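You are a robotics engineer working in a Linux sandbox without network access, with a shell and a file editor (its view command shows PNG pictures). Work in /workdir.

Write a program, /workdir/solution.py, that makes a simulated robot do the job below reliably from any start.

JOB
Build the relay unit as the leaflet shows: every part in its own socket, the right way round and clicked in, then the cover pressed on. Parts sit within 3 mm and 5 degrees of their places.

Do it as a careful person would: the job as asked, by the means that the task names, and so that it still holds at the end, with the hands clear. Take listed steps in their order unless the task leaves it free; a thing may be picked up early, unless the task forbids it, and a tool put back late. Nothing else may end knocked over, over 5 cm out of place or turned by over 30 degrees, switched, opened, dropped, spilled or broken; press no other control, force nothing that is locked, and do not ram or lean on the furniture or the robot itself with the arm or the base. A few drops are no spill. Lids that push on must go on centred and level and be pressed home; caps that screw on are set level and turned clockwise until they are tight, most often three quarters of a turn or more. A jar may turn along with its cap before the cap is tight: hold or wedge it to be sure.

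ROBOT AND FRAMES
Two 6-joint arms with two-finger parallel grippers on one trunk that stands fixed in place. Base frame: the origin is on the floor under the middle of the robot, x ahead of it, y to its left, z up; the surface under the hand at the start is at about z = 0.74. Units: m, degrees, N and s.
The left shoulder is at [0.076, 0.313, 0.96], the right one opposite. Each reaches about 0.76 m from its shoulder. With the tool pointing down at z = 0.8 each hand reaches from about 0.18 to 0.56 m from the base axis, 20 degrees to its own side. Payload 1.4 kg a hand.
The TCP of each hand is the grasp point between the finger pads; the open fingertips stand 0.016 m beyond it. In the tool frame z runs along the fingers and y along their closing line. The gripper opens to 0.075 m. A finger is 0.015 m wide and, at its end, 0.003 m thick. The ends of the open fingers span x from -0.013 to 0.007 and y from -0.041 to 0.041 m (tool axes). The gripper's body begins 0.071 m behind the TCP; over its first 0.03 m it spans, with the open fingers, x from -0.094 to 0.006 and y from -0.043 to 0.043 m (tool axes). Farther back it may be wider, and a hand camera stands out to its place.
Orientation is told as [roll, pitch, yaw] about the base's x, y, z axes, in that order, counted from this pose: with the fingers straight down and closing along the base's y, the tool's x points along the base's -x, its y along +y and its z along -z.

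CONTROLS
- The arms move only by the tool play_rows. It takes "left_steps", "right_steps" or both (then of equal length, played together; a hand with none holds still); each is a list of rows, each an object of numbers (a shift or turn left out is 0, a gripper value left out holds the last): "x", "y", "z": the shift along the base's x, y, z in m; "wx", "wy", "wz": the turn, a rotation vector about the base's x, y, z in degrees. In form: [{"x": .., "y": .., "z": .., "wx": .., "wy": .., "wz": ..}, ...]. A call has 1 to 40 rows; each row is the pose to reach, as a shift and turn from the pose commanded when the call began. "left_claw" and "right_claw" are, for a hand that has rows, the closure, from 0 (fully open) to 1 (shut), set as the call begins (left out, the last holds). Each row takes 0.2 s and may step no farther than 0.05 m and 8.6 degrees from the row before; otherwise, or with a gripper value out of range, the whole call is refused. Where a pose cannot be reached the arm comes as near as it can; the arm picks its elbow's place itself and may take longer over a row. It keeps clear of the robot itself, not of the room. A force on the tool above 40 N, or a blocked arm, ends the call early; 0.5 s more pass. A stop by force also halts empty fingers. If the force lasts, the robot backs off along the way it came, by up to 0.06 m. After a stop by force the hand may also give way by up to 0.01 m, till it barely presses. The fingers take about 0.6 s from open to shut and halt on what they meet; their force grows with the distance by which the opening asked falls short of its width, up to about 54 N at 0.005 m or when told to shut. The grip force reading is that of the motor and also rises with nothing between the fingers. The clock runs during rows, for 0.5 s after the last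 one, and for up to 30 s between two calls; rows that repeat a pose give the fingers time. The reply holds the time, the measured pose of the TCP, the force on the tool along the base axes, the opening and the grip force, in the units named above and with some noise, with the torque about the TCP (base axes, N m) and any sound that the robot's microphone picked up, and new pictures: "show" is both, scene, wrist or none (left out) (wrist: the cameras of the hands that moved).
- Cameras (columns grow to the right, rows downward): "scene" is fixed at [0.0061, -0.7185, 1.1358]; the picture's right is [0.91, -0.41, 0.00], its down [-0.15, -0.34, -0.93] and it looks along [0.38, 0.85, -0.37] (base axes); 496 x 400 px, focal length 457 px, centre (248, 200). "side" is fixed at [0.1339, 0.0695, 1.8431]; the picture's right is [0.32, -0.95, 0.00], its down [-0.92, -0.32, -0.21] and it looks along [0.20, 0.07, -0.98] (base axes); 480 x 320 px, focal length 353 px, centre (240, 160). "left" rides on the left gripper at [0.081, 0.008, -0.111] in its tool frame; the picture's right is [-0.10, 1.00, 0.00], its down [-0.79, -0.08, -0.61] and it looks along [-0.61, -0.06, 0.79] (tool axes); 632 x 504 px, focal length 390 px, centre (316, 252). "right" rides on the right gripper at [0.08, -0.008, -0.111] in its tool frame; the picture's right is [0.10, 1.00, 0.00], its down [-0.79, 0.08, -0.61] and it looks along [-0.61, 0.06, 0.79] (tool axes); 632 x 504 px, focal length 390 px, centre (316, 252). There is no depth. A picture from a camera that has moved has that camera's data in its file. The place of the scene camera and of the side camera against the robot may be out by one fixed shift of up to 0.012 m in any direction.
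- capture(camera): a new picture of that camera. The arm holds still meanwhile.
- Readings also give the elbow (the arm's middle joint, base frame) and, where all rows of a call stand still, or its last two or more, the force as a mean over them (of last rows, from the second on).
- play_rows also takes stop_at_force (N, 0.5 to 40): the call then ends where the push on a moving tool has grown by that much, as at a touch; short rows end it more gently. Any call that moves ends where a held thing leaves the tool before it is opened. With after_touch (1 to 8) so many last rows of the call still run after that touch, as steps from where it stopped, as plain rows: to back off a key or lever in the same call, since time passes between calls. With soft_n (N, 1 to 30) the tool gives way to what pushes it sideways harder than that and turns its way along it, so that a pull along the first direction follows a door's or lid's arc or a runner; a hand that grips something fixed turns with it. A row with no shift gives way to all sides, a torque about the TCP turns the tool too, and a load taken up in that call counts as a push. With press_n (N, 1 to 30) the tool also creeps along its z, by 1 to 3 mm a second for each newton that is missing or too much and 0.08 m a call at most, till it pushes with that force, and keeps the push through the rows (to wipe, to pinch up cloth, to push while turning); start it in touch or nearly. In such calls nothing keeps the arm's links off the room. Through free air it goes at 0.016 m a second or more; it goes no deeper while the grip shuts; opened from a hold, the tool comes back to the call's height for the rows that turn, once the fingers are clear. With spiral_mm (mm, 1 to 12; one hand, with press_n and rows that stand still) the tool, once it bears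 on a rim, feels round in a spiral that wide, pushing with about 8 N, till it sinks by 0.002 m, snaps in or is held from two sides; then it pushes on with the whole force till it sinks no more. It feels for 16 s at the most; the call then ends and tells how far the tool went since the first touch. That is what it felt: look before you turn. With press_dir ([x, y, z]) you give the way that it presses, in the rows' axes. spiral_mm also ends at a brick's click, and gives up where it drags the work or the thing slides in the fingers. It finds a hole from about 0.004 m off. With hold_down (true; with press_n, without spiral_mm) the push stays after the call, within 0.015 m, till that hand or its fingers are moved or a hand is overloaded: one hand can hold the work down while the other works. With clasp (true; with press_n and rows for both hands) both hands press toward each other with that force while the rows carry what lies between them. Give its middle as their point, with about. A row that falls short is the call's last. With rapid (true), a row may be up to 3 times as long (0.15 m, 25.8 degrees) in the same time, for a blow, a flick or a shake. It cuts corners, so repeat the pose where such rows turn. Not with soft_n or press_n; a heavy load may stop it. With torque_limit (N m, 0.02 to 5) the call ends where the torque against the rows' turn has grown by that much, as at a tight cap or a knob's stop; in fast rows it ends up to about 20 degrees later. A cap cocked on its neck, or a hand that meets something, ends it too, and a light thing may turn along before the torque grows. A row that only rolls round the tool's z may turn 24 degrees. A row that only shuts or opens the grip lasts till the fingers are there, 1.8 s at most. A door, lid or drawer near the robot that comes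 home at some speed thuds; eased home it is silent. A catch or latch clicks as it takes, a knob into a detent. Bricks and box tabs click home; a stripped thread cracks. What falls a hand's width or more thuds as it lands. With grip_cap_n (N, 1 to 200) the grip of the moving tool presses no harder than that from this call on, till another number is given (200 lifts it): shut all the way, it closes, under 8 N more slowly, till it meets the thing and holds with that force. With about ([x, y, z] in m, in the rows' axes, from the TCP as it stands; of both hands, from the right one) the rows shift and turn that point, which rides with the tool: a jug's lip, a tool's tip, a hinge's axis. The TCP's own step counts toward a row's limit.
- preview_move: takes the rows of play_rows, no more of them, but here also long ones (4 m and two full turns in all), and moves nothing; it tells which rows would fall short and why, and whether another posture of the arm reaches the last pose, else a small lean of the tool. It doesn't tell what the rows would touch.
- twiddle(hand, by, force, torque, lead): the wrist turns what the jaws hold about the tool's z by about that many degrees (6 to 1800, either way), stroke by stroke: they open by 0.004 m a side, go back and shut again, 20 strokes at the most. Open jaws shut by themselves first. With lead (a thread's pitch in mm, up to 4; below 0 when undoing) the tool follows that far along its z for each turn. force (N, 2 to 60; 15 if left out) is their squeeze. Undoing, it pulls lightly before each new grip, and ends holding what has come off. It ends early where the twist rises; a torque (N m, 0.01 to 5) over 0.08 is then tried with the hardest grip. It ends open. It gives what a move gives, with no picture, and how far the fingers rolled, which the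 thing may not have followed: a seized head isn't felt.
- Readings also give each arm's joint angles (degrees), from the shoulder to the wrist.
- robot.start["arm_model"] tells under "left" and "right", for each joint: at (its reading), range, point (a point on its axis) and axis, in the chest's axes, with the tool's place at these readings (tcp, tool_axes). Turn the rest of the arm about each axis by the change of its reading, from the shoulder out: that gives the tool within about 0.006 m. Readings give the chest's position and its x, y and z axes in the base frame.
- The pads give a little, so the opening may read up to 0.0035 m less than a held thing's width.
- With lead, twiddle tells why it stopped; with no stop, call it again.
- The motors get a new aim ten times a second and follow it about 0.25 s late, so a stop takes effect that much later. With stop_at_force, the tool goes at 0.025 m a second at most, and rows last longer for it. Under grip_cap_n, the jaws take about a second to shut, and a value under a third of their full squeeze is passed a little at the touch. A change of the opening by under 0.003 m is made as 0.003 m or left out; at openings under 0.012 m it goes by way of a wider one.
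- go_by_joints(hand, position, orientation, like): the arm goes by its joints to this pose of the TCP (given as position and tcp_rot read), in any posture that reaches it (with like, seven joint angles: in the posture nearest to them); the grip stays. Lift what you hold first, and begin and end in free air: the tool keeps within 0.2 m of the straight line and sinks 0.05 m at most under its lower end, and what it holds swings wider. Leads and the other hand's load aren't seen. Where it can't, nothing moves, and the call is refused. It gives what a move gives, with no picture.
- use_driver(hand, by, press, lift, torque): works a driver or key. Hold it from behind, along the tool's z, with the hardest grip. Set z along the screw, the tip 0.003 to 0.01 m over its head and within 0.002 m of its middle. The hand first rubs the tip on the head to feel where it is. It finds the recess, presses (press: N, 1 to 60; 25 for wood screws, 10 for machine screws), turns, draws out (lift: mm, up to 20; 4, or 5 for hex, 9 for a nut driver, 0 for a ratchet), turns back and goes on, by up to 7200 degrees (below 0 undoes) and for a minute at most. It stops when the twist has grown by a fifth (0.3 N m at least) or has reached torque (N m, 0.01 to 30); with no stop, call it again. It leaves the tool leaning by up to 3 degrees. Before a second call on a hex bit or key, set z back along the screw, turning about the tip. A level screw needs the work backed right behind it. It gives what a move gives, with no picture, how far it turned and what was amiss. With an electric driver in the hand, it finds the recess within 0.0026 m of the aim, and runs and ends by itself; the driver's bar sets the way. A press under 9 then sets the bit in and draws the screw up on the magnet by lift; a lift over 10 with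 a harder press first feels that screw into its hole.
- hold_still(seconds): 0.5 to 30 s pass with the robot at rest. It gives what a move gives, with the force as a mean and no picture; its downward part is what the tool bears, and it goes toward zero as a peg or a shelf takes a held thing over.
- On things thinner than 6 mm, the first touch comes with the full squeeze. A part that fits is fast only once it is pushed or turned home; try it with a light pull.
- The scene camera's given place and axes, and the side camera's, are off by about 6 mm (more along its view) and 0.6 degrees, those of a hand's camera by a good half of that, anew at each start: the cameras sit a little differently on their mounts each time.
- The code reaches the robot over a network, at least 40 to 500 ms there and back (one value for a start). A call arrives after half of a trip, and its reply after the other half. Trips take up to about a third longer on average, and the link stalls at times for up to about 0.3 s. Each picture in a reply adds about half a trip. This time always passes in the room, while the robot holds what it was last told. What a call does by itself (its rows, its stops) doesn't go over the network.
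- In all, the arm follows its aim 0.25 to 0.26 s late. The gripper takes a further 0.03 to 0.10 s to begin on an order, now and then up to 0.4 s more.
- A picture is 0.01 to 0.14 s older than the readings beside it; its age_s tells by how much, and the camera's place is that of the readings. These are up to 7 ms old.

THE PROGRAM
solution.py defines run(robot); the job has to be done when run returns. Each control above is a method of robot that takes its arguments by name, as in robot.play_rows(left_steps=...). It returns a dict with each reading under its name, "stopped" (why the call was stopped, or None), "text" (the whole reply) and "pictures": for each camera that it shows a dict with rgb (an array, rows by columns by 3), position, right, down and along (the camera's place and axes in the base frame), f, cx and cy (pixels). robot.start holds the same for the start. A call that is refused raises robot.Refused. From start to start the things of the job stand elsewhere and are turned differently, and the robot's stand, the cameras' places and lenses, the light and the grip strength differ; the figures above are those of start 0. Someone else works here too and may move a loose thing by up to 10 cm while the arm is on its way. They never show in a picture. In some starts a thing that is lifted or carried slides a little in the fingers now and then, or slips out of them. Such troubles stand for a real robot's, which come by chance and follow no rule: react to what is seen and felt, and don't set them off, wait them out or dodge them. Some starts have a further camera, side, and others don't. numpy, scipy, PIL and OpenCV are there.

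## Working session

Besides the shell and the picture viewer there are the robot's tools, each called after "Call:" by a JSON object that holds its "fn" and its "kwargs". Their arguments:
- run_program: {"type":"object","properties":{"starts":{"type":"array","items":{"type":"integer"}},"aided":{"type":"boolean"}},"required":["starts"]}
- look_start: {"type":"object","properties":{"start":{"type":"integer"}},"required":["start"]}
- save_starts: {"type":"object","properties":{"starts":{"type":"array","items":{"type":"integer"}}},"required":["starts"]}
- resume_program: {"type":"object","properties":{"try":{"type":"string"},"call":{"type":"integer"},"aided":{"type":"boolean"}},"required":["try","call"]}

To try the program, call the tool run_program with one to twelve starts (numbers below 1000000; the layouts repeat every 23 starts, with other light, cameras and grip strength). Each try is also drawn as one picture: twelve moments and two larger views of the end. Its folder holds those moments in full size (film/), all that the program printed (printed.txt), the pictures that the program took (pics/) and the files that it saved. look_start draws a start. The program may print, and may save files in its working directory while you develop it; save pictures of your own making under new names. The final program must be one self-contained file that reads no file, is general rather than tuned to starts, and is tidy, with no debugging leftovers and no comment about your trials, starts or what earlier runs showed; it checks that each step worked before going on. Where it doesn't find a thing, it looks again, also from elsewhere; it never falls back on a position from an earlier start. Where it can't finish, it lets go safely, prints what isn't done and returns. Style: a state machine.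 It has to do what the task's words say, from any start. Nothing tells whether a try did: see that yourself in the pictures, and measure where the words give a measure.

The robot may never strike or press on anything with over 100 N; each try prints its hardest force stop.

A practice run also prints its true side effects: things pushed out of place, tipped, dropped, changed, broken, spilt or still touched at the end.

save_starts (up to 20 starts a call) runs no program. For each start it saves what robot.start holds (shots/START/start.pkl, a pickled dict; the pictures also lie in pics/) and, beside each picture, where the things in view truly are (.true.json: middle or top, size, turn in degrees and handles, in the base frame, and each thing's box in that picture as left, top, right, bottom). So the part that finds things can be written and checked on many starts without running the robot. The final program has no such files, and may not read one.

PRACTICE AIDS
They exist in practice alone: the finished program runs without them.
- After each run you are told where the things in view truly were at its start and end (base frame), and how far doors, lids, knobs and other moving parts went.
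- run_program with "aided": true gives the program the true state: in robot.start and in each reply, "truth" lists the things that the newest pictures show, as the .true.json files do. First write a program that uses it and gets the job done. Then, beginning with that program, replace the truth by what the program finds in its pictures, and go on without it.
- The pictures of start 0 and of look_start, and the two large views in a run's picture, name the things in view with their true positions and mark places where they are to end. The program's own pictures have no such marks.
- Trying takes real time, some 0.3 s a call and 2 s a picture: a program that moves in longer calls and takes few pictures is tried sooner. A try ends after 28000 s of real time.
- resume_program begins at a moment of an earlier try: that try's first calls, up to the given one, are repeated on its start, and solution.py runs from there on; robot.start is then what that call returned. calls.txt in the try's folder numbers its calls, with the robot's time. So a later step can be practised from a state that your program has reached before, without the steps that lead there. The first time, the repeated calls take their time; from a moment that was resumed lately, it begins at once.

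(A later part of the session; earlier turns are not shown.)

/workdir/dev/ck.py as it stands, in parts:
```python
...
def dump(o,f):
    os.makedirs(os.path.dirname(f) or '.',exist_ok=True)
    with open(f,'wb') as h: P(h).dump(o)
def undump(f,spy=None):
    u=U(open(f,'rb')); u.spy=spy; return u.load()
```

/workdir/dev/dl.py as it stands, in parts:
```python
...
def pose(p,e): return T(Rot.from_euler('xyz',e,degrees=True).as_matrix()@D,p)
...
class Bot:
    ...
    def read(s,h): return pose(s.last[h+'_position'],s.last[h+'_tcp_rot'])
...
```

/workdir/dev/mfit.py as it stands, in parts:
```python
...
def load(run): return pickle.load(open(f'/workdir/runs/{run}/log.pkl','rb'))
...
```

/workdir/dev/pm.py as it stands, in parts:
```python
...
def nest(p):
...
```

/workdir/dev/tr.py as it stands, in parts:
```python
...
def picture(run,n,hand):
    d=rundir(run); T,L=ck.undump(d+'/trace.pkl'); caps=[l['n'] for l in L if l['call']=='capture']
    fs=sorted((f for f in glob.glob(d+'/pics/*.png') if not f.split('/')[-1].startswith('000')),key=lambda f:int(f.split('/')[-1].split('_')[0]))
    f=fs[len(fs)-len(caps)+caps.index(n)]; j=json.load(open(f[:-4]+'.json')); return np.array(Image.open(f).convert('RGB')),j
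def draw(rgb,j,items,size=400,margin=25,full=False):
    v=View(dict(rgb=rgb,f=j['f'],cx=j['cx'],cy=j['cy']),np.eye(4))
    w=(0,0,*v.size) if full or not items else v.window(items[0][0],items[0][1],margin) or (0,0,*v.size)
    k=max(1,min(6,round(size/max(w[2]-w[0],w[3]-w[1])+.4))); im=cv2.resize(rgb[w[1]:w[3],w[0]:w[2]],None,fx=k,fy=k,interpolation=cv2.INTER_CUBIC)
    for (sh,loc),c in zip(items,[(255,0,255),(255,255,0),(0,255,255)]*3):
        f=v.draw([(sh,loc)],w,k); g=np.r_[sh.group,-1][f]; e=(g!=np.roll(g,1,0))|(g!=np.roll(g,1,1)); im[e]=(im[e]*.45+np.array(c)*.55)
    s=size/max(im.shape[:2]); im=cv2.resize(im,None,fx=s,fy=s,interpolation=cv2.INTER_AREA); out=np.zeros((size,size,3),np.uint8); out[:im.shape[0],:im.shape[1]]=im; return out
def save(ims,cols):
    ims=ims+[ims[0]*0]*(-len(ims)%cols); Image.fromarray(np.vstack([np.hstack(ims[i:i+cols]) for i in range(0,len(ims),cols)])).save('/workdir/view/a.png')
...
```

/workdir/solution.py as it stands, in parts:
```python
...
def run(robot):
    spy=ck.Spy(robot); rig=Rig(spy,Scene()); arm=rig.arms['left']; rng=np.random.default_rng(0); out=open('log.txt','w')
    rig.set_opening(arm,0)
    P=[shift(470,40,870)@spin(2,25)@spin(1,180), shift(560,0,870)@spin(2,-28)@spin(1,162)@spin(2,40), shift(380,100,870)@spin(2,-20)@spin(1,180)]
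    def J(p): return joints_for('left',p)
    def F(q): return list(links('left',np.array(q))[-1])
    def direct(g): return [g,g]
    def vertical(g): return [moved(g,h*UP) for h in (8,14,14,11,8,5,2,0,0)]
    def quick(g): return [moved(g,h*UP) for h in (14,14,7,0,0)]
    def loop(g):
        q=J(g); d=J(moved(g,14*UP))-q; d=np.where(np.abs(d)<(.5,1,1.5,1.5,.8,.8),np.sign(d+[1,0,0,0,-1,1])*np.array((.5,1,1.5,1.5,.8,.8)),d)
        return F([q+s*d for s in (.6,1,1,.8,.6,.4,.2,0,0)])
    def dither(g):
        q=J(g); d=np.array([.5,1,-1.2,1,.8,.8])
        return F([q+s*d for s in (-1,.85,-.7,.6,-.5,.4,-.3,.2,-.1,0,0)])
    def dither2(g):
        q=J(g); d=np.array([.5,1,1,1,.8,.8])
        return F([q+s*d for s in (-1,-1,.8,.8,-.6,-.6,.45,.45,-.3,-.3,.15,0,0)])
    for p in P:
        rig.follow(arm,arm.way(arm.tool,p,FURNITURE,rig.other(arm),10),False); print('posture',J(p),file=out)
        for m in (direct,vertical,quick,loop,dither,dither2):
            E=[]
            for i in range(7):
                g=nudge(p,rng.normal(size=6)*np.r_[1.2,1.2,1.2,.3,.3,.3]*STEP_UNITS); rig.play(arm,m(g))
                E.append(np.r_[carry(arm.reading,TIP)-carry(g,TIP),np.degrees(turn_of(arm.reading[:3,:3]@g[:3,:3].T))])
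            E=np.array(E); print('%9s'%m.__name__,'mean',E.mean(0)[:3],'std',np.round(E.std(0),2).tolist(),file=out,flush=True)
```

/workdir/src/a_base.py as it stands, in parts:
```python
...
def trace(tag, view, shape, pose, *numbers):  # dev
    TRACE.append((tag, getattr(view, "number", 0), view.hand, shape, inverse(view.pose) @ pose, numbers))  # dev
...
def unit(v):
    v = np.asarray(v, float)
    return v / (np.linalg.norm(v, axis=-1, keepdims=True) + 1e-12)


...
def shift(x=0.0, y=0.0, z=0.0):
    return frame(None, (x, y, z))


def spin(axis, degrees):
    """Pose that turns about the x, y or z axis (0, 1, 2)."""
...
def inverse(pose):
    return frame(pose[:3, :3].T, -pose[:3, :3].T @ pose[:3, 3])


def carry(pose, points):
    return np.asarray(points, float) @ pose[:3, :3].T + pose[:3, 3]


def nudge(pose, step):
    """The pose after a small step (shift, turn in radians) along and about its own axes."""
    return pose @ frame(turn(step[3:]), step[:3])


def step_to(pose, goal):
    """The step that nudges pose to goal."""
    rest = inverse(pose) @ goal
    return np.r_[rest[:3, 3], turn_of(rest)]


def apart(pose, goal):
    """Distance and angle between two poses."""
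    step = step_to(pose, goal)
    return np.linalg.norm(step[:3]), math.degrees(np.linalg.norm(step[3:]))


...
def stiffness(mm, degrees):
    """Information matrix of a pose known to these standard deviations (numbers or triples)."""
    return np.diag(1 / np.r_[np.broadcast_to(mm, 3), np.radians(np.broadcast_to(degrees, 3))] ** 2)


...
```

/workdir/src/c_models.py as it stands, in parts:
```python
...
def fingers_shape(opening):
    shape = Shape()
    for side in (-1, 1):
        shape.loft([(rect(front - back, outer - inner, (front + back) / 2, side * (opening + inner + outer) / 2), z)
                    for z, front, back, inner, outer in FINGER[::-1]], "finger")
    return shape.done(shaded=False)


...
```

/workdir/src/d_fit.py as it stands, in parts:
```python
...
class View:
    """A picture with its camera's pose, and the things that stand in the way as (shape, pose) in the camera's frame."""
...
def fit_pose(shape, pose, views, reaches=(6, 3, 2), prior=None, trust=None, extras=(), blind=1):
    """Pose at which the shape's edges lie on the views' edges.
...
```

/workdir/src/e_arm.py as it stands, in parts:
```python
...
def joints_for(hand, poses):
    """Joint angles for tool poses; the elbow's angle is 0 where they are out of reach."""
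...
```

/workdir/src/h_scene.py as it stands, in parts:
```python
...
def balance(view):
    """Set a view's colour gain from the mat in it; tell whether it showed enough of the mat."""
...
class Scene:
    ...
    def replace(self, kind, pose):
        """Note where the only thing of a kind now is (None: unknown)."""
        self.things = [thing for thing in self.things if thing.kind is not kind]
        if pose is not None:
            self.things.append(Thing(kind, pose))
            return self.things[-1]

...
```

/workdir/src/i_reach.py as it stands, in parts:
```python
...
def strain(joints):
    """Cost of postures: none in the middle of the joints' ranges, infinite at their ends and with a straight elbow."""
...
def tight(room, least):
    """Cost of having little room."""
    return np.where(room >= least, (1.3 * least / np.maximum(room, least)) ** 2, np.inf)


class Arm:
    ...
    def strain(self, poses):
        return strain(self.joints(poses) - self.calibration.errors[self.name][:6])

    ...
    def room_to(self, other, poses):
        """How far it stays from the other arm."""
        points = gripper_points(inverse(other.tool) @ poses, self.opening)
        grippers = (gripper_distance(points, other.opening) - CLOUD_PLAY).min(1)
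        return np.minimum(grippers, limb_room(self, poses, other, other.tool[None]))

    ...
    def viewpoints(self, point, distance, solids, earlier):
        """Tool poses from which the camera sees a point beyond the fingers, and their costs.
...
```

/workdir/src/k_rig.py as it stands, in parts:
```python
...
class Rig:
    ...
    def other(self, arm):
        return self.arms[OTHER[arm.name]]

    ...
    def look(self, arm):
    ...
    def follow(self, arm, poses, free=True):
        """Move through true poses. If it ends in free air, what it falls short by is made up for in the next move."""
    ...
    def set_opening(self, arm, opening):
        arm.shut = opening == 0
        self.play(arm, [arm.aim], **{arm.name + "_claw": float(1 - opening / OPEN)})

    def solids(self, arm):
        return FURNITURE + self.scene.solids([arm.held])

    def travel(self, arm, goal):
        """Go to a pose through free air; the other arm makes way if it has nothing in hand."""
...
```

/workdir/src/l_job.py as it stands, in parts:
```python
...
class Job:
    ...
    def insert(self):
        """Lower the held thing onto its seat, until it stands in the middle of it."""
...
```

Call:
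{"fn": "run_program", "kwargs": {"starts": [1], "aided": true}}

```text
start 1: the program crashed; ended at 31 s after 30 calls; force stops 0; side effects: none; picture: runs/018_start1/film.png
truly, at the start (base frame, m): relay board middle [0.343, 0.224, 0.769], turned -97.0 degrees; orange relay middle [0.404, 0.448, 0.746], turned 36.0 degrees; red fuse middle [0.582, -0.049, 0.742], turned -61.0 degrees; terminal block middle [0.577, -0.273, 0.748], turned -138.0 degrees; blue relay middle [0.498, 0.286, 0.763], turned -94.0 degrees; yellow fuse middle [0.489, -0.355, 0.75], turned -113.0 degrees; terminal block middle [0.433, -0.249, 0.755], turned -74.0 degrees; blue relay middle [0.536, 0.236, 0.754], turned 93.0 degrees; blue fuse middle [0.476, -0.154, 0.747], turned 52.0 degrees; terminal block middle [0.329, -0.071, 0.748], turned 83.0 degrees; orange relay middle [0.501, 0.334, 0.763], turned -94.0 degrees; green fuse middle [0.572, 0.055, 0.742], turned -80.0 degrees; terminal block middle [0.573, -0.317, 0.747], turned -44.0 degrees; radio module middle [0.57, 0.32, 0.756], turned 79.0 degrees; heat sink middle [0.57, 0.156, 0.75], turned 109.0 degrees; clear cover middle [0.304, -0.269, 0.763], turned -115.0 degrees
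truly, at the end (base frame, m): relay board middle [0.343, 0.224, 0.769], turned -97.0 degrees; orange relay middle [0.404, 0.448, 0.746], turned 36.0 degrees; red fuse middle [0.582, -0.049, 0.742], turned -61.0 degrees; terminal block middle [0.577, -0.273, 0.748], turned -138.0 degrees; blue relay middle [0.498, 0.286, 0.763], turned -94.0 degrees; yellow fuse middle [0.489, -0.355, 0.75], turned -113.0 degrees; terminal block middle [0.433, -0.249, 0.755], turned -74.0 degrees; blue relay middle [0.536, 0.236, 0.754], turned 93.0 degrees; blue fuse middle [0.476, -0.154, 0.747], turned 52.0 degrees; terminal block middle [0.329, -0.071, 0.748], turned 83.0 degrees; orange relay middle [0.501, 0.334, 0.763], turned -94.0 degrees; green fuse middle [0.572, 0.055, 0.742], turned -80.0 degrees; terminal block middle [0.573, -0.317, 0.747], turned -44.0 degrees; radio module middle [0.57, 0.32, 0.756], turned 79.0 degrees; heat sink middle [0.57, 0.156, 0.75], turned 109.0 degrees; clear cover middle [0.304, -0.269, 0.763], turned -115.0 degrees
Traceback (most recent call last):
  File "/workdir/src/k_rig.py", line 73, in play
    reply = self.robot.play_rows(**{arm.name + "_steps": rows}, **options)
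  File "/workdir/dev/ck.py", line 10, in call
    t=time.time(); r=getattr(s.r,name)(**kw); s.n+=1; s.spent+=time.time()-t
                     ~~~~~~~~~~~~~~~~~^^^^^^
Refused: row 1 steps farther than a row can; nothing moved

The above exception was the direct cause of the following exception:

Traceback (most recent call last):
  File "solution.py", line 28, in run
    g=nudge(p,rng.normal(size=6)*np.r_[1.2,1.2,1.2,.3,.3,.3]*STEP_UNITS); rig.play(arm,m(g))
                                                                          ~~~~~~~~^^^^^^^^^^
  File "/workdir/src/k_rig.py", line 75, in play
    raise Trouble(f"a move was refused: {refusal}") from refusal
k_rig.Trouble: a move was refused: row 1 steps farther than a row can; nothing moved
```

```bash
cd /workdir; cat runs/018_start1/log.txt
```

```text
posture [-28.2  66.7  26.5  86.8   0.  -53.2]
   direct mean [-1.1  0.3 -0.8] std [1.1, 0.39, 1.76, 0.12, 0.3, 0.16]
 vertical mean [-4.5  3.7 25.3] std [2.61, 1.98, 12.47, 0.33, 0.55, 0.17]
    quick mean [-12.6   9.9  63.6] std [1.86, 2.13, 9.66, 0.41, 0.62, 0.14]
```

```bash
cd /workdir; sed -i 's/^    P=.*/    P=[shift(460,40,803)@spin(2,25)@spin(1,180), shift(540,0,803)@spin(2,-28)@spin(1,155)@spin(2,40), shift(400,30,803)@spin(2,-20)@spin(1,180)]/; s/arm.way(arm.tool,p,FURNITURE,/arm.way(arm.tool,p,FURNITURE+[box(200,200,740,805,340,230)],/' solution.py; python - <<'EOF'
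import sys; sys.path.insert(0,'/workdir/src')
from l_job import *
for p in [shift(460,40,803)@spin(2,25)@spin(1,180), shift(540,0,803)@spin(2,-28)@spin(1,155)@spin(2,40), shift(400,30,803)@spin(2,-20)@spin(1,180)]: print(joints_for('left',p).round())
EOF
```

```text
[-29.  62.  51.  67.   0. -54.]
[-35.  61.  54.  40.   3.  33.]
[-37.  54.  66.  60.   0. -17.]
```

Call:
{"fn": "run_program", "kwargs": {"starts": [1], "aided": true}}

```text
start 1: the program ran to its end; ended at 294 s after 130 calls; force stops 0; side effects: none; picture: runs/019_start1/film.png
truly, at the start (base frame, m): relay board middle [0.343, 0.224, 0.769], turned -97.0 degrees; orange relay middle [0.404, 0.448, 0.746], turned 36.0 degrees; red fuse middle [0.582, -0.049, 0.742], turned -61.0 degrees; terminal block middle [0.577, -0.273, 0.748], turned -138.0 degrees; blue relay middle [0.498, 0.286, 0.763], turned -94.0 degrees; yellow fuse middle [0.489, -0.355, 0.75], turned -113.0 degrees; terminal block middle [0.433, -0.249, 0.755], turned -74.0 degrees; blue relay middle [0.536, 0.236, 0.754], turned 93.0 degrees; blue fuse middle [0.476, -0.154, 0.747], turned 52.0 degrees; terminal block middle [0.329, -0.071, 0.748], turned 83.0 degrees; orange relay middle [0.501, 0.334, 0.763], turned -94.0 degrees; green fuse middle [0.572, 0.055, 0.742], turned -80.0 degrees; terminal block middle [0.573, -0.317, 0.747], turned -44.0 degrees; radio module middle [0.57, 0.32, 0.756], turned 79.0 degrees; heat sink middle [0.57, 0.156, 0.75], turned 109.0 degrees; clear cover middle [0.304, -0.269, 0.763], turned -115.0 degrees
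truly, at the end (base frame, m): relay board middle [0.343, 0.224, 0.769], turned -97.0 degrees; orange relay middle [0.404, 0.448, 0.746], turned 36.0 degrees; red fuse middle [0.582, -0.049, 0.742], turned -61.0 degrees; terminal block middle [0.577, -0.273, 0.748], turned -138.0 degrees; blue relay middle [0.498, 0.286, 0.763], turned -94.0 degrees; yellow fuse middle [0.489, -0.355, 0.75], turned -113.0 degrees; terminal block middle [0.433, -0.249, 0.755], turned -74.0 degrees; blue relay middle [0.536, 0.236, 0.754], turned 93.0 degrees; blue fuse middle [0.476, -0.154, 0.747], turned 52.0 degrees; terminal block middle [0.329, -0.071, 0.748], turned 83.0 degrees; orange relay middle [0.501, 0.334, 0.763], turned -94.0 degrees; green fuse middle [0.572, 0.055, 0.742], turned -80.0 degrees; terminal block middle [0.573, -0.317, 0.747], turned -44.0 degrees; radio module middle [0.57, 0.32, 0.756], turned 79.0 degrees; heat sink middle [0.57, 0.156, 0.75], turned 109.0 degrees; clear cover middle [0.304, -0.269, 0.763], turned -115.0 degrees
```

```bash
cd /workdir; cat runs/019_start1/log.txt
```

```text
posture [-28.8  61.9  51.2  66.9   0.  -53.8]
   direct mean [-0.8  0.  -0.5] std [0.5, 0.38, 1.88, 0.09, 0.18, 0.13]
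 vertical mean [ 0.4 -0.5  2.7] std [0.39, 0.57, 0.47, 0.13, 0.08, 0.2]
    quick mean [ 1.1 -0.9  3.5] std [0.46, 1.06, 0.88, 0.17, 0.12, 0.21]
     loop mean [ 0.1 -0.2  2.2] std [0.34, 0.35, 0.68, 0.13, 0.13, 0.15]
   dither mean [-0.6  0.  -0.3] std [0.61, 0.4, 1.08, 0.06, 0.12, 0.11]
  dither2 mean [-0.6 -0.  -0.3] std [0.81, 0.44, 1.02, 0.08, 0.13, 0.09]
posture [-35.4  61.2  54.4  39.5   3.1  33.3]
   direct mean [ 0.   1.1 -1.6] std [0.6, 0.51, 2.23, 0.17, 0.22, 0.09]
 vertical mean [ 0.5 -0.2  3.4] std [0.4, 0.14, 0.99, 0.11, 0.1, 0.08]
    quick mean [ 0.7 -0.8  3.7] std [0.41, 0.35, 0.9, 0.16, 0.15, 0.07]
     loop mean [0.7 0.  3.6] std [0.54, 0.54, 0.51, 0.13, 0.09, 0.16]
   dither mean [-0.7  0.2 -1.1] std [0.7, 0.68, 1.71, 0.13, 0.1, 0.13]
  dither2 mean [-0.4 -0.2 -0.3] std [0.27, 0.46, 1.22, 0.14, 0.12, 0.12]
posture [-36.8  54.2  65.9  59.9   0.  -16.8]
   direct mean [-0.8  0.  -0.4] std [0.82, 0.5, 2.38, 0.2, 0.3, 0.13]
 vertical mean [ 0.3 -0.6  3. ] std [0.65, 0.39, 0.58, 0.1, 0.11, 0.13]
    quick mean [ 0.7 -1.2  3.6] std [0.42, 0.28, 0.5, 0.16, 0.18, 0.13]
     loop mean [ 0.4 -0.3  2.6] std [0.49, 0.67, 0.97, 0.12, 0.13, 0.13]
   dither mean [-0.7 -0.1  0. ] std [0.57, 0.53, 0.78, 0.13, 0.09, 0.08]
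  dither2 mean [-0.5  0.2 -0.3] std [0.46, 0.4, 0.51, 0.09, 0.11, 0.06]
```

```bash
cd /workdir; awk '/^\[394\]/,/^\[424\]/' runs/017_start1/log.txt | grep -E "held|thing|down|grip"; awk '/^\[461\]/,0' runs/017_start1/log.txt | grep -v -E "close in|thing board|meet|down|leant 1|first" | cut -c1-100 | head -70; python dev/tr.py 017_start1 398 403 405 z=400 m=30
```

```text
    thing terminal block 0.88 [ 0.3 -0.3  1.  -0.3  0.5 -0.1]
    thing terminal block 0.86 [-0.3  0.4 -0.3 -0.7  0.4 -1.5]
    down [-0.2  0.  -0.6] 0.00
    gripped 14.80 of 16.00 off [ 0.2  0.1  0.6 -0.1 -0.2  0. ]
    held 0.75 [ 0.8 -0.4 -0.3 -0.6 -1.4 -0.2]
    held 0.81 [ 0.6  0.1 -0.6  0.4 -1.6  0.2]
    gripped 0.00 of 14.00 off [ 1.3  0.  -3.2  1.   0.  -0.1]
[461] 319s hand_over terminal block
    held 0.83 [ 0.2 -0.  -0.1  0.1 -2.   0.2]
    gripped 12.90 of 14.00 off [ 1.3 -0.8  2.3  0.2 -0.1 -0.1]
[497] 341s hold terminal block
    held 0.78 [ 5.4  0.6 -3.8  1.4 -3.3 -1.3]
    plan left insert 2.86
[498] 342s insert terminal block
    held 0.78 [-0.2 -0.1 -0.  -0.7  0.6  0.1]
    held 0.81 [-0.1  0.2  0.   0.8  0.   0.1]
    held 0.79 [-0.1 -0.1  0.1 -0.5  0.4  0.1]
    held 0.82 [-0.1  0.1  0.   0.6  0.4 -0.2]
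    lowered [-0.7  0.1  6.   0.2 -0.4  0.4] [0.7 0.  4.9] 4
    touched [-1.9  0.2  7.   0.2 -0.4  0.4] 1.95
    held 0.81 [ 0.2  0.1 -0.5  0.4  0.1  0.3]
    held 0.80 [ 0.2 -0.1 -0.3 -0.3 -0.3  0. ]
    held 0.80 [ 0.1 -0.1 -0.2 -0.6 -0.2  0. ]
    lowered [ 0.5 -0.6  2.2 -1.1  0.8 -0.5] [ 1.5 -1.2  2.6] 4
[515] 352s push terminal block
    held 0.78 [ 0.3 -0.1 -0.4 -0.7 -0.   0. ]
    pushed [ 0.7 -0.6  1.  -1.8  0.8 -1.3]
    thing terminal block 0.87 [ 0.9  0.5 -2.5 -0.3 -1.6  0.3]
    seated [ 1.9 -0.9 -0.6 -2.2 -0.3 -1.1]
[522] 357s choose terminal block
[522] 361s inspect terminal block
    review 226.06 0.83 [1. 0. 0.]
[527] 367s pick terminal block
    plan right hand over 5.30 tilt 15.00 grasp 0.68 14.00
    thing terminal block 0.89 [-0.4  2.4 -1.1 -0.2  1.6  0.1]
    thing terminal block 0.80 [-0.3 -0.2  1.4  0.1 -1.   0.4]
    thing terminal block 0.82 [-0.1 -0.3  0.1 -0.1 -1.1 -0.2]
    thing terminal block 0.81 [ 0.  -1.   0.7 -0.3 -1.  -0.2]
    thing terminal block 0.82 [ 0.2 -1.   0.4  0.1 -0.8 -0.2]
    thing terminal block 0.82 [ 0.4  0.1 -0.7  0.3 -1.   0.6]
    gripped 12.90 of 14.00 off [ 0.7  0.5 -0.7  0.   0.1  0.3]
[543] 373s hold terminal block
    held 0.61 [ 1.8 -0.3 -0.8  0.2 -1.5 -0.1]
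    plan right hand over 3.33
[544] 374s hand_over terminal block
    held 0.73 [-0.3 -0.1  0.1 -0.4  1.   0.3]
    gripped 22.10 of 14.00 off [ 1.8  1.1 -0.4 -0.3  0.6 -0. ]
TROUBLE 573 hand_over the fingers did not close on the part as they should
[573] 390s recover terminal block
[574] 390s hold terminal block
    held 0.48 [ 0.3  0.1 -0.4  0.1 -0.2 -0. ]
TROUBLE 575 hold the held part could not be made out
[575] 391s recover terminal block
[575] 391s hold terminal block
    held 0.50 [ 0.9  0.2 -1.1  2.9 -0.4  1.5]
TROUBLE 576 hold the held part could not be made out
[576] 392s recover terminal block
[576] 392s put_aside terminal block
[582] 398s choose terminal block
[582] 401s inspect terminal block
    review 402.94 0.81 [-1.  0.  0.]
[587] 409s pick terminal block
    plan right hand over 5.18 tilt 15.00 grasp 0.54 14.00
    thing terminal block 0.86 [-1.2  0.4  3.3 -0.8  0.4 -0.8]
    thing terminal block 0.86 [ 0.3  0.2  0.3  0.6 -2.4 -0.2]
    thing terminal block 0.86 [ 0.  -0.  -0.2 -0.4 -2.4 -0.2]
    thing terminal block 0.85 [ 0.3 -0.3 -0.5 -0.  -2.4 -0.2]
    thing terminal block 0.84 [ 0.3 -0.3 -0.3 -0.1 -2.3  0.1]
    thing terminal block 0.85 [ 0.5  0.3  0.2  0.4 -2.4  0.1]
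    gripped 12.90 of 14.00 off [-0.4 -0.2 -0.3 -0.1  0.2 -0.2]
[605] 419s hold terminal block
    held 0.79 [ 3.9 -0.2 -0.4  0.4 -7.  -0.3]
    plan right hand over 4.18
[606] 419s hand_over terminal block
    held 0.85 [-1.5 -0.  -0.3 -0.3  5.7  0.3]
    gripped 0.00 of 14.00 off [ 0.2 -0.   0.3  0.   0.1  0.1]
TROUBLE 630 hand_over the fingers did not close on the part as they should
```

View /workdir/view/a.png

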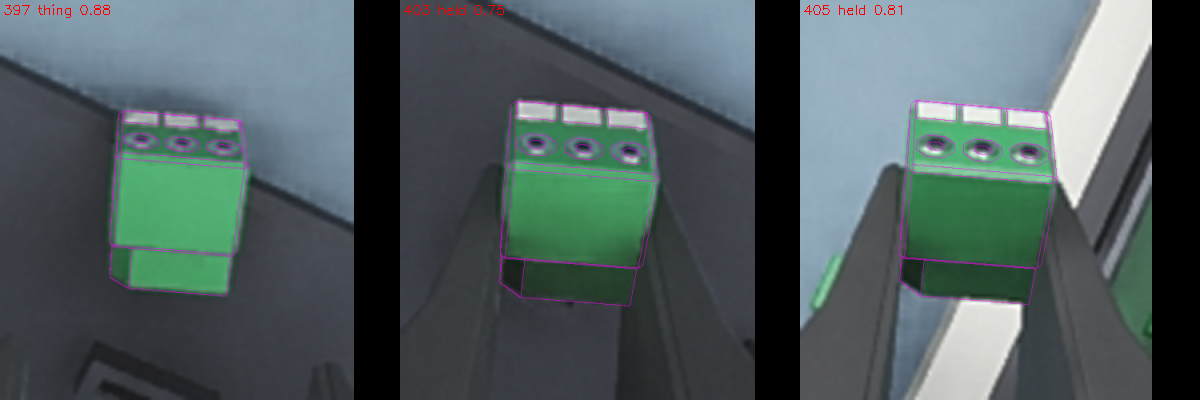

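```bash
cd /workdir; cat > dev/t31.py <<'EOF'
import sys,glob; sys.path.insert(0,'/workdir/dev'); import ck
from l_job import *
np.set_printoptions(precision=1,suppress=True,linewidth=170)
run=sys.argv[1]; d=glob.glob(f'/workdir/runs/{run}*')[0]
T,L=ck.undump(d+'/trace.pkl'); job,_,_=ck.undump(max(glob.glob(d+'/ck/*.pkl'),key=lambda f:int(f.split('/')[-1].split('_')[0])))
L={l['n']:l for l in L}
def rd(l,h):
    r,p,y=l[h+'_tcp_rot']; return shift(*1000*np.array(l[h+'_position']))@spin(2,y)@spin(1,p)@spin(0,r)@spin(1,180)
def cam(n,h):
    m=n
    while h+'_position' not in L[m]: m-=1
    arm=job.arms[h]; arm.reading=rd(L[m],h); return arm.tool@inverse(arm.mount),arm.tool
def truths(n):
    t=L[n].get('truth') or []; return t
if __name__=='__main__':
  for n in map(int,sys.argv[2:]):
    for tag,k,h,shape,loc,num in T:
        if k==n and shape is not BOARD.shape:
            c,tool=cam(n,h); P=c@loc; mid=carry(P,BLOCK.shape.middle if tag=='meet' else shape.middle)
            tr=min((np.array(t['middle'])*1000 for t in truths(n) if 'middle' in t),key=lambda m:np.linalg.norm(m-mid))
            ray=unit(mid-c[:3,3]); print(n,tag,h,mid,'est-true',mid-tr,'along ray %.1f'%((mid-tr)@ray),'in tool est',carry(inverse(tool),mid),'true',carry(inverse(tool),tr))
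EOF
python dev/t31.py 017_start1 393 397 403 405 407 409 413 421 85 160 162 164 299 301 326 328
```

```text
Traceback (most recent call last):
  File "/workdir/dev/t31.py", line 20, in <module>
    tr=min((np.array(t['middle'])*1000 for t in truths(n) if 'middle' in t),key=lambda m:np.linalg.norm(m-mid))
ValueError: min() iterable argument is empty
```

```bash
cd /workdir; python - <<'EOF'
import sys; sys.path.insert(0,'dev'); import ck
T,L=ck.undump('runs/017_start1/trace.pkl'); L={l['n']:l for l in L}
print(L[403].keys()); print(str(L[403].get('truth'))[:700]); print(str(L[404].get('truth'))[:300])
EOF
ls runs/017_start1/pics | tail -4
```

```text
dict_keys(['stopped', 'text', 'taken', 'truth', 'n', 'call', 'kw', 'tag'])
[{'name': 'relay board', 'centre': [0.433, 0.001, 0.775], 'size': [0.184, 0.114, 0.026], 'yaw': -90.0, 'tilt': 0, 'foot_top_z': [0.762, 0.787]}, {'name': 'orange relay', 'centre': [0.433, -0.072, 0.78], 'size': [0.013, 0.029, 0.031], 'yaw': -90.0, 'tilt': 1, 'foot_top_z': [0.765, 0.796]}, {'name': 'red fuse', 'centre': [0.582, -0.049, 0.742], 'size': [0.019, 0.005, 0.019], 'yaw': -61.0, 'tilt': 90, 'foot_top_z': [0.74, 0.745]}, {'name': 'terminal block', 'centre': [0.577, -0.273, 0.748], 'size': [0.016, 0.014, 0.019], 'yaw': -138.0, 'tilt': 90, 'foot_top_z': [0.74, 0.756]}, {'name': 'blue relay', 'centre': [0.432, 0.042, 0.78], 'size': [0.013, 0.029, 0.031], 'yaw': -90.0, 'tilt': 0, 'foot_to
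[{'name': 'relay board', 'centre': [0.433, 0.001, 0.775], 'size': [0.184, 0.114, 0.026], 'yaw': -90.0, 'tilt': 0, 'foot_top_z': [0.762, 0.787]}, {'name': 'orange relay', 'centre': [0.433, -0.072, 0.78], 'size': [0.013, 0.029, 0.031], 'yaw': -90.0, 'tilt': 1, 'foot_top_z': [0.765, 0.796]}, {'name': '
746_right.json
746_right.png
748_right.json
748_right.png
```

```bash
cd /workdir; sed -i "s/t\['middle'\])\*1000 for t in truths(n) if 'middle' in t/t['centre'])*1000 for t in truths(n)/" dev/t31.py; python dev/t31.py 017_start1 393 397 403 405 407 409 413 421 85 160 162 164 299 301 326 328
```

```text
397 thing right [ 431.2 -254.   753.2] est-true [-1.8 -6.  -1.8] along ray -0.1 in tool est [ 4.6  1.  54.4] true [ 1.3  6.3 52.6]
403 held right [ 428.3 -253.1  784.9] est-true [-1.7 -5.1 -1.1] along ray -1.0 in tool est [ 3.9  0.3 12.1] true [ 0.8  4.7 11. ]
405 held right [341.7 -70.9 872.1] est-true [-0.3 -2.9 -0.9] along ray 0.2 in tool est [ 3.6  0.3 12.6] true [ 6.1  1.5 13.9]
409 meet left [341.8 -66.5 875.8] est-true [-0.2  1.5  2.8] along ray -3.1 in tool est [ 0.9 -0.9 77.9] true [-0.2 -1.7 80.8]
413 meet left [344.4 -67.9 873.3] est-true [2.4 0.1 0.3] along ray -0.3 in tool est [-2.2  0.5 37.5] true [-4.4 -0.2 36.6]
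421 meet left [350.1 -73.4 867.5] est-true [ 2.1 -1.4 -0.5] along ray 1.2 in tool est [-3.2  0.4 24.9] true [-4.2 -0.8 22.8]
85 held left [507.6 326.5 795. ] est-true [ 8.6 -7.5  3. ] along ray 3.0 in tool est [-2.3 -0.  14.3] true [ 7.   6.6 17.4]
160 held left [540.1 224.6 783.4] est-true [  7.1 -11.4   1.4] along ray -7.4 in tool est [-3.6  0.  14. ] true [-15.3   6.7  15.5]
162 held left [342.3  72.7 871.5] est-true [ 2.3 -8.3  0.5] along ray 3.9 in tool est [-4.  -0.1 14.7] true [-5.6  6.4  9.3]
299 held right [ 480.8 -362.5  781.1] est-true [-5.2 -8.5  0.1] along ray -1.3 in tool est [ 5.2 -0.  13.5] true [ 4.1  9.8 13.6]
301 held right [341.3 -71.3 873.2] est-true [-0.7 -4.3  2.2] along ray -4.0 in tool est [ 5.5  0.  12.9] true [ 5.4  1.9 17.4]
326 held left [343.1 -71.1 873.9] est-true [ 2.1 -5.1  3.9] along ray -0.2 in tool est [ 1.2  0.3 18.9] true [ 0.9 -6.4 18.4]
328 held left [476.7  32.2 814. ] est-true [ 3.7 -5.8  3. ] along ray 2.0 in tool est [ 1.6  0.3 18.8] true [ 7.9 -3.5 20.1]
```

```bash
cd /workdir; cat > dev/t32.py <<'EOF'
import sys; sys.argv=[0,'017_start1']+sys.argv[1:]
from t31 import *
import tr
ims=[]
for n,g,kind,op in ((409,405,BLOCK,15),(413,405,BLOCK,15),(164,162,RELAYS['blue'],28),(305,301,FUSES['yellow'],17.5),(548,546,BLOCK,13),(610,608,BLOCK,13)):
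    n=max(t[1] for t in T if t[1]<=n+1 and t[0]=='meet'); _,_,h,both,loc,_=[t for t in T if t[1]==n][0]
    _,_,hg,_,locg,_=[t for t in T if t[1]<=n and t[0]=='held'][-1]
    grasp=inverse(locg)@job.arms[hg].mount
    rgb,j=tr.picture('017_start1',n,h); v=View(dict(rgb=rgb,f=j['f'],cx=j['cx'],cy=j['cy']),cam(n,h)[0]); balance(v)
    v.blockers=[(PALM,job.arms[h].mount)]
    F=fit_pose(fingers_shape(op),v.pose@loc@grasp,[v],(12,6,3,2),extras=[(kind.shape,v.pose@loc)])
    P=F.pose@inverse(grasp)
    B=max((fit_pose(kind.shape,nudge(P,np.r_[d,0,0,0]),[v],(12,6,3,2),P,stiffness(8,3),extras=[(fingers_shape(op),F.pose)]) for d in np.r_[np.eye(3),-np.eye(3),[[0,0,0]]]*5),key=lambda f:f.quality)
    m=kind.shape.middle
    print(n,'fingers q %.2f'%F.quality,'part q %.2f'%B.quality,'in tool own',carry(inverse(grasp),m),'taker',carry(inverse(F.pose)@B.pose,m),'taker ray',unit(carry(inverse(F.pose)@B.pose,m)-(inverse(F.pose)@v.pose)[:3,3]),'rot %.1f'%apart(P,B.pose)[1], 'vs reading',step_to(cam(n,hg)[1],F.pose)/STEP_UNITS)
    ims.append(tr.draw(rgb,j,[(kind.shape,inverse(v.pose)@B.pose),(fingers_shape(op),inverse(v.pose)@F.pose)],400,45))
tr.save(ims,3)
EOF
cd dev; python t32.py
```

```text
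409 fingers q 0.75 part q 0.89 in tool own [ 3.6  0.3 12.6] taker [-5.2 -1.4  7. ] taker ray [-1.  -0.1  0.1] rot 1.4 vs reading [8.2 2.4 0.6 0.2 1.5 1.5]
413 fingers q 0.73 part q 0.84 in tool own [ 3.6  0.3 12.6] taker [-4.9 -2.6  7.1] taker ray [-1.  -0.2  0.1] rot 1.5 vs reading [ 4.   4.5  1.   1.5 -1.6  1.1]Traceback (most recent call last):
  File "/workdir/dev/t32.py", line 6, in <module>
    n=max(t[1] for t in T if t[1]<=n+1 and t[0]=='meet'); _,_,h,both,loc,_=[t for t in T if t[1]==n][0]
ValueError: max() iterable argument is empty
```

View /workdir/view/a.png

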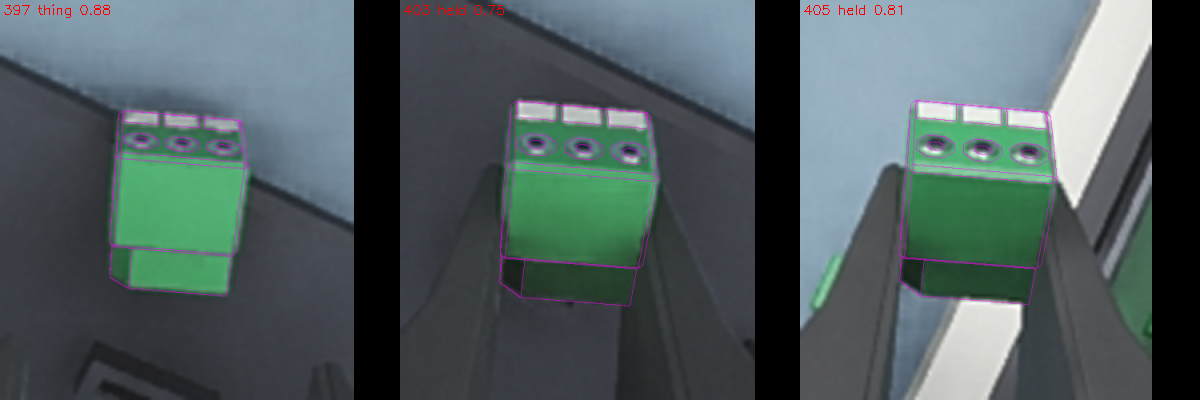

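```bash
cd /workdir/dev; sed -i "s/^for n,g,kind,op in .*/for n,g,kind,op in ((409,405,BLOCK,15),(166,162,RELAYS['blue'],28),(307,301,FUSES['yellow'],17.5),(550,546,BLOCK,13),(612,608,BLOCK,13),(421,405,BLOCK,15)):/" t32.py; sed -i "s/^    ims.append(tr.draw.*/    tool=cam(n,hg)[1]; print('   giver z',tool[:3,2],'part by taker in giver reading',carry(inverse(tool)@B.pose,m))\n    ims.append(tr.draw(rgb,j,[(kind.shape,inverse(v.pose)@B.pose),(fingers_shape(op),inverse(v.pose)@B.pose@grasp)],400,45))/" t32.py; python t32.py
```

```text
409 fingers q 0.75 part q 0.89 in tool own [ 3.6  0.3 12.6] taker [-5.2 -1.4  7. ] taker ray [-1.  -0.1  0.1] rot 1.4 vs reading [8.2 2.4 0.6 0.2 1.5 1.5]
   giver z [-0.2  0.7 -0.7] part by taker in giver reading [3.2 0.9 7.7]
166 fingers q 0.63 part q 0.90 in tool own [-4.  -0.1 14.7] taker [-6.1  1.3 12.6] taker ray [-0.8  0.6  0. ] rot 2.7 vs reading [ 4.1 -3.4 -1.6 -2.2  0.1  0.4]
   giver z [-0.1 -0.7 -0.7] part by taker in giver reading [-2.  -1.7 11. ]
307 fingers q 0.73 part q 0.88 in tool own [ 5.5  0.  12.9] taker [20.9 19.4 13.2] taker ray [-0.7 -0.7  0. ] rot 6.0 vs reading [-0.5  3.9 -1.6 -3.   3.9 -0.4]
   giver z [-0.1  0.7 -0.7] part by taker in giver reading [21.4 23.8  9.1]
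550 fingers q 0.56 part q 0.69 in tool own [-4.1  0.3 16.7] taker [ 8.9 -0.9  7.7] taker ray [ 0.3  0.  -0.9] rot 2.3 vs reading [-13.2   0.4  11.9   0.1 -15.8   1.5]
   giver z [ 0.4  0.9 -0.3] part by taker in giver reading [-6.7 -0.3 21.8]
613 fingers q 0.86 part q 0.81 in tool own [ 3.2  0.2 17.9] taker [ 9.6 -0.5 13.7] taker ray [ 0.9 -0.1  0.4] rot 4.1 vs reading [ 2.7 -1.9  2.6 -1.   0.  -2.1]
   giver z [ 0.3  0.8 -0.4] part by taker in giver reading [12.3 -2.5 16.3]
421 fingers q 0.72 part q 0.84 in tool own [ 3.6  0.3 12.6] taker [-4.8 -3.1  7.7] taker ray [-1.  -0.3  0.1] rot 1.7 vs reading [ 2.   4.9  0.6  1.3 -1.4  1.3]
   giver z [-0.2  0.7 -0.7] part by taker in giver reading [-2.9  1.5  8.1]
```

View /workdir/view/a.png

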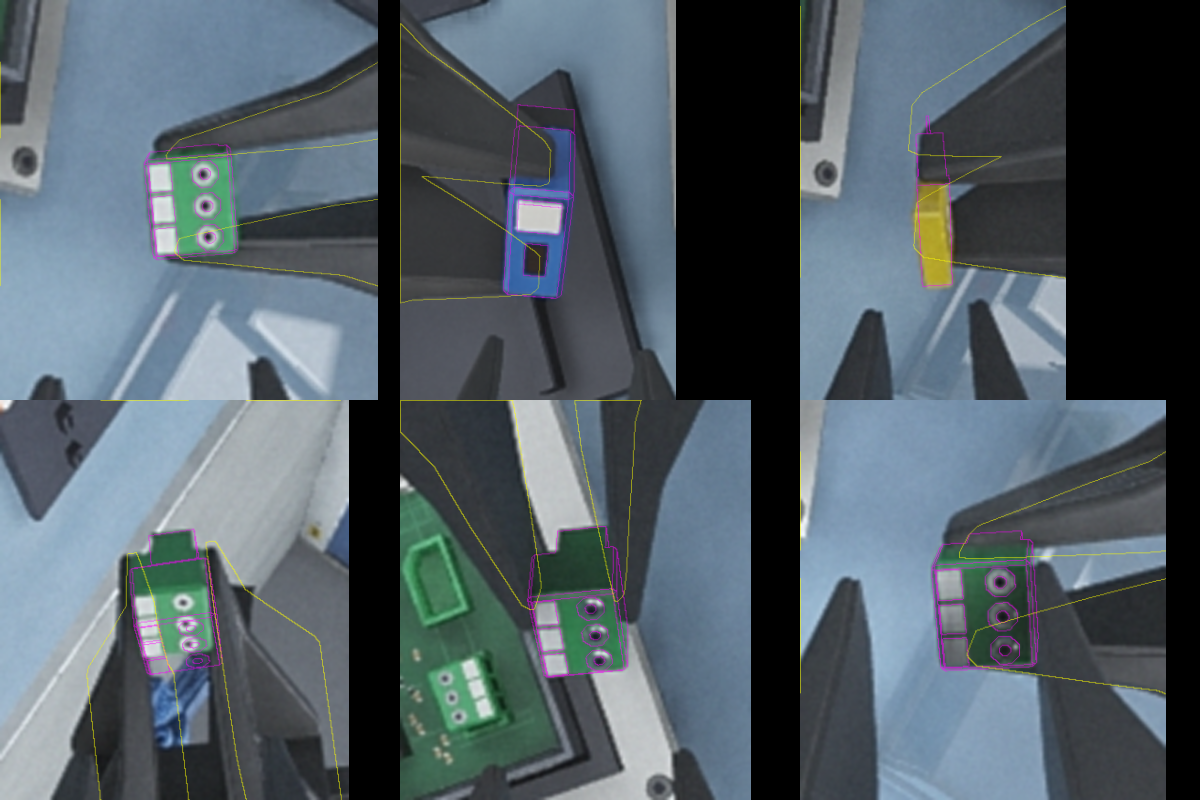

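```bash
cd /workdir/dev; cat > t33.py <<'EOF'
import sys; sys.argv=[0,'017_start1']+sys.argv[1:]
from t31 import *
import tr,json
from PIL import Image
ims=[]
def V(f):
    j=json.load(open(f[:-4]+'.json')); rgb=np.array(Image.open(f).convert('RGB')); return View(dict(rgb=rgb,f=j['f'],cx=j['cx'],cy=j['cy']),np.eye(4)),rgb,j
for h in SIDE:
    a=job.arms[h]; print(h,'mount - nominal',step_to(a.nominal_mount,a.mount)/STEP_UNITS)
    v,rgb,j=V(d+f'/pics/000_{h}.png'); v.blockers=[(PALM,a.mount)]
    F=fit_pose(fingers_shape(75),a.mount,[v],(3,2),a.nominal_mount,stiffness(3,.3),blind=0); print('  q',F.quality,F.count,j['f'])
    ims.append(tr.draw(rgb,j,[(fingers_shape(75),a.mount)],600,10))
    done=set()
    for tag,n,hh,shape,loc,num in T:
        if hh==h and tag in('thing','first'):
            m=n
            while h+'_position' not in L[m]: m-=1
            op=L[m][h+'_opening']*1000
            if round(op/6) in done or L[m][h+'_finger_force']>8 and op>1: continue
            done.add(round(op/6)); rgb,j=tr.picture('017_start1',n,h); v=View(dict(rgb=rgb,f=j['f'],cx=j['cx'],cy=j['cy']),np.eye(4)); v.blockers=[(PALM,a.mount)]
            F=fit_pose(fingers_shape(op),a.mount,[v],(6,3,2),a.nominal_mount,stiffness(3,.3),blind=0); print('  ',n,'op %.1f q %.2f'%(op,F.quality),step_to(a.nominal_mount,F.pose)/STEP_UNITS)
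tr.save(ims,2)
EOF
python t33.py
```

```text
left mount - nominal [-3.3 -2.8  0.4  0.1 -0.1 -0. ]
  q 0.9069243936324229 243 389.6
   34 op 0.0 q 0.93 [-2.9 -2.5 -0.8 -0.  -0.3 -0.1]
   37 op 38.1 q 0.89 [-2.4 -2.6 -0.7  0.1 -0.   0.2]
   69 op 29.4 q 0.86 [-1.7 -2.5 -1.5  0.2 -0.   0.5]
   74 op 26.6 q 0.83 [-1.3 -2.4 -2.   0.   0.1  0.3]
   108 op 19.0 q 0.84 [ 0.2 -2.3 -3.8  0.1  0.3  0.2]
   113 op 43.1 q 0.88 [-2.3 -2.5 -0.8  0.1  0.1  0.4]
   379 op 12.6 q 0.83 [ 0.2 -2.2 -3.4  0.1  0.2  0.8]
right mount - nominal [-0.4  1.5 -1.7 -0.   0.2  0.1]
  q 0.9077157974382581 245 389.6
   209 op 19.0 q 0.86 [ 2.   1.2 -4.4 -0.1  0.3 -0.3]
   287 op 33.0 q 0.89 [ 1.1  1.4 -3.1 -0.2  0.4  0. ]
   382 op 27.4 q 0.88 [ 1.1  1.3 -3.3 -0.1  0.1 -0.2]
   525 op 23.8 q 0.89 [ 1.5  1.3 -3.7 -0.1  0.2 -0.1]
```

View /workdir/view/a.png

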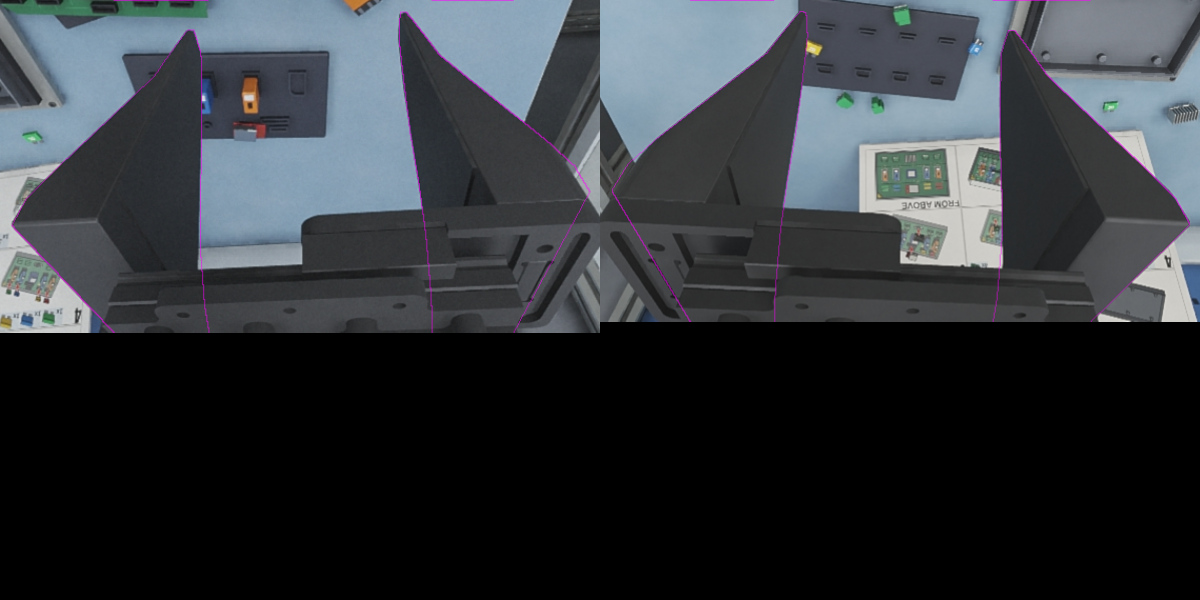

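```bash
cd /workdir; ls runs/017_start1/ck | sort -n | head -12 | tr '\n' ' '; cat > solution.py <<'EOF'
import sys; sys.path.insert(0,'/workdir/dev')
import devrun,ck
from l_job import *
def hook(job):
    rig=job.rig; out=[]; nest=job.scene.fixtures['nest'].pose
    def go(arm,goal):
        w=arm.way(arm.tool,goal,rig.solids(arm),rig.other(arm),12) or (arm.way(arm.tool,arm.home,rig.solids(arm),rig.other(arm),12) or [None])+(arm.way(arm.home,goal,rig.solids(arm),rig.other(arm),12) or [None])
        if any(p is None for p in w): return False
        rig.follow(arm,w); return True
    for h in SIDE:
        a=rig.arms[h]; b=rig.other(a); rig.travel(b,b.home); rig.set_opening(a,30); rig.set_opening(b,75)
        tip=np.array([nest[0,3]-45,nest[1,3],TABLE+75])
        rig.travel(a,shift(*tip)@spin(2,-SIDE[h]*60)@spin(1,145)@shift(*-TIP))
        v=rig.look(a); out.append((h,'own',v,a.opening,a.tool)); eyes=[]
        for i in range(5):
            poses,costs=b.viewpoints(tip,175,rig.solids(b),eyes); costs=costs+tight(b.room_to(a,poses),15)
            for k in np.argsort(costs)[:6]:
                if np.isfinite(costs[k]) and go(b,poses[k]):
                    v=rig.look(b); eyes.append(v.pose[:3,3]); out.append((h,'other',v,a.opening,a.tool)); break
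        out.append((h,'own',rig.look(a),a.opening,a.tool)); go(b,b.home)
    ck.dump((out,job),'fing.pkl'); raise SystemExit
def run(robot):
    try: devrun.run(robot,'/workdir/runs/017_start1/ck/69_choose.pkl',hook=hook)
    except SystemExit: pass
EOF
```

```text
0_survey.pkl 32_choose.pkl 32_inspect.pkl 34_pick.pkl 47_hold.pkl 48_insert.pkl 63_push.pkl 69_choose.pkl 69_inspect.pkl 71_pick.pkl 84_hold.pkl 85_insert.pkl 
```

Call:
{"fn": "resume_program", "kwargs": {"try": "017_start1", "call": 69, "aided": true}}

```text
start 1: the program ran to its end; ended at 116 s after 14 calls; force stops 0; side effects: none; picture: runs/020_start1/film.png
truly, at the start (base frame, m): relay board middle [0.343, 0.224, 0.769], turned -97.0 degrees; orange relay middle [0.404, 0.448, 0.746], turned 36.0 degrees; red fuse middle [0.582, -0.049, 0.742], turned -61.0 degrees; terminal block middle [0.577, -0.273, 0.748], turned -138.0 degrees; blue relay middle [0.498, 0.286, 0.763], turned -94.0 degrees; yellow fuse middle [0.489, -0.355, 0.75], turned -113.0 degrees; terminal block middle [0.433, -0.249, 0.755], turned -74.0 degrees; blue relay middle [0.536, 0.236, 0.754], turned 93.0 degrees; blue fuse middle [0.476, -0.154, 0.747], turned 52.0 degrees; terminal block middle [0.329, -0.071, 0.748], turned 83.0 degrees; orange relay middle [0.501, 0.334, 0.763], turned -94.0 degrees; green fuse middle [0.572, 0.055, 0.742], turned -80.0 degrees; terminal block middle [0.573, -0.317, 0.747], turned -44.0 degrees; radio module middle [0.57, 0.32, 0.756], turned 79.0 degrees; heat sink middle [0.57, 0.156, 0.75], turned 109.0 degrees; clear cover middle [0.304, -0.269, 0.763], turned -115.0 degrees
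truly, at the end (base frame, m): relay board middle [0.433, 0.0, 0.775], turned -90.0 degrees; orange relay middle [0.404, 0.448, 0.746], turned 36.0 degrees; red fuse middle [0.582, -0.049, 0.742], turned -61.0 degrees; terminal block middle [0.577, -0.273, 0.748], turned -138.0 degrees; blue relay middle [0.498, 0.286, 0.763], turned -94.0 degrees; yellow fuse middle [0.489, -0.355, 0.75], turned -113.0 degrees; terminal block middle [0.433, -0.249, 0.755], turned -74.0 degrees; blue relay middle [0.536, 0.236, 0.754], turned 93.0 degrees; blue fuse middle [0.476, -0.154, 0.747], turned 52.0 degrees; terminal block middle [0.329, -0.071, 0.748], turned 83.0 degrees; orange relay middle [0.501, 0.334, 0.763], turned -94.0 degrees; green fuse middle [0.572, 0.055, 0.742], turned -80.0 degrees; terminal block middle [0.573, -0.317, 0.747], turned -44.0 degrees; radio module middle [0.57, 0.32, 0.756], turned 79.0 degrees; heat sink middle [0.57, 0.156, 0.75], turned 109.0 degrees; clear cover middle [0.304, -0.269, 0.763], turned -115.0 degrees
calls 83 troubles 0 done x--------------- 7s
```

```bash
cd /workdir; python - <<'EOF'
s=open('solution.py').read()
i=s.index("        for i in range(5):"); j=s.index("        out.append((h,'own',rig.look(a)")
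s=s[:i]+'''        for yaw,tilt,roll in ((60,35,0),(60,35,70),(60,35,-70),(20,35,0),(90,20,-60),(30,20,80),(70,50,40)):
            g=shift(*tip)@spin(2,SIDE[h]*yaw)@spin(1,180-tilt)@spin(2,roll)@shift(8,0,-75)
            if np.isfinite(b.strain(g[None])[0]) and b.room_to(a,g[None])[0]>8 and go(b,g): out.append((h,'other',rig.look(b),a.opening,a.tool))
'''+s[j:]
s=s.replace("raise SystemExit","print([o[1] for o in out]); raise SystemExit").replace("set_opening(b,75)","set_opening(b,60)")
open('solution.py','w').write(s)
EOF
```

```text
(no output)
```

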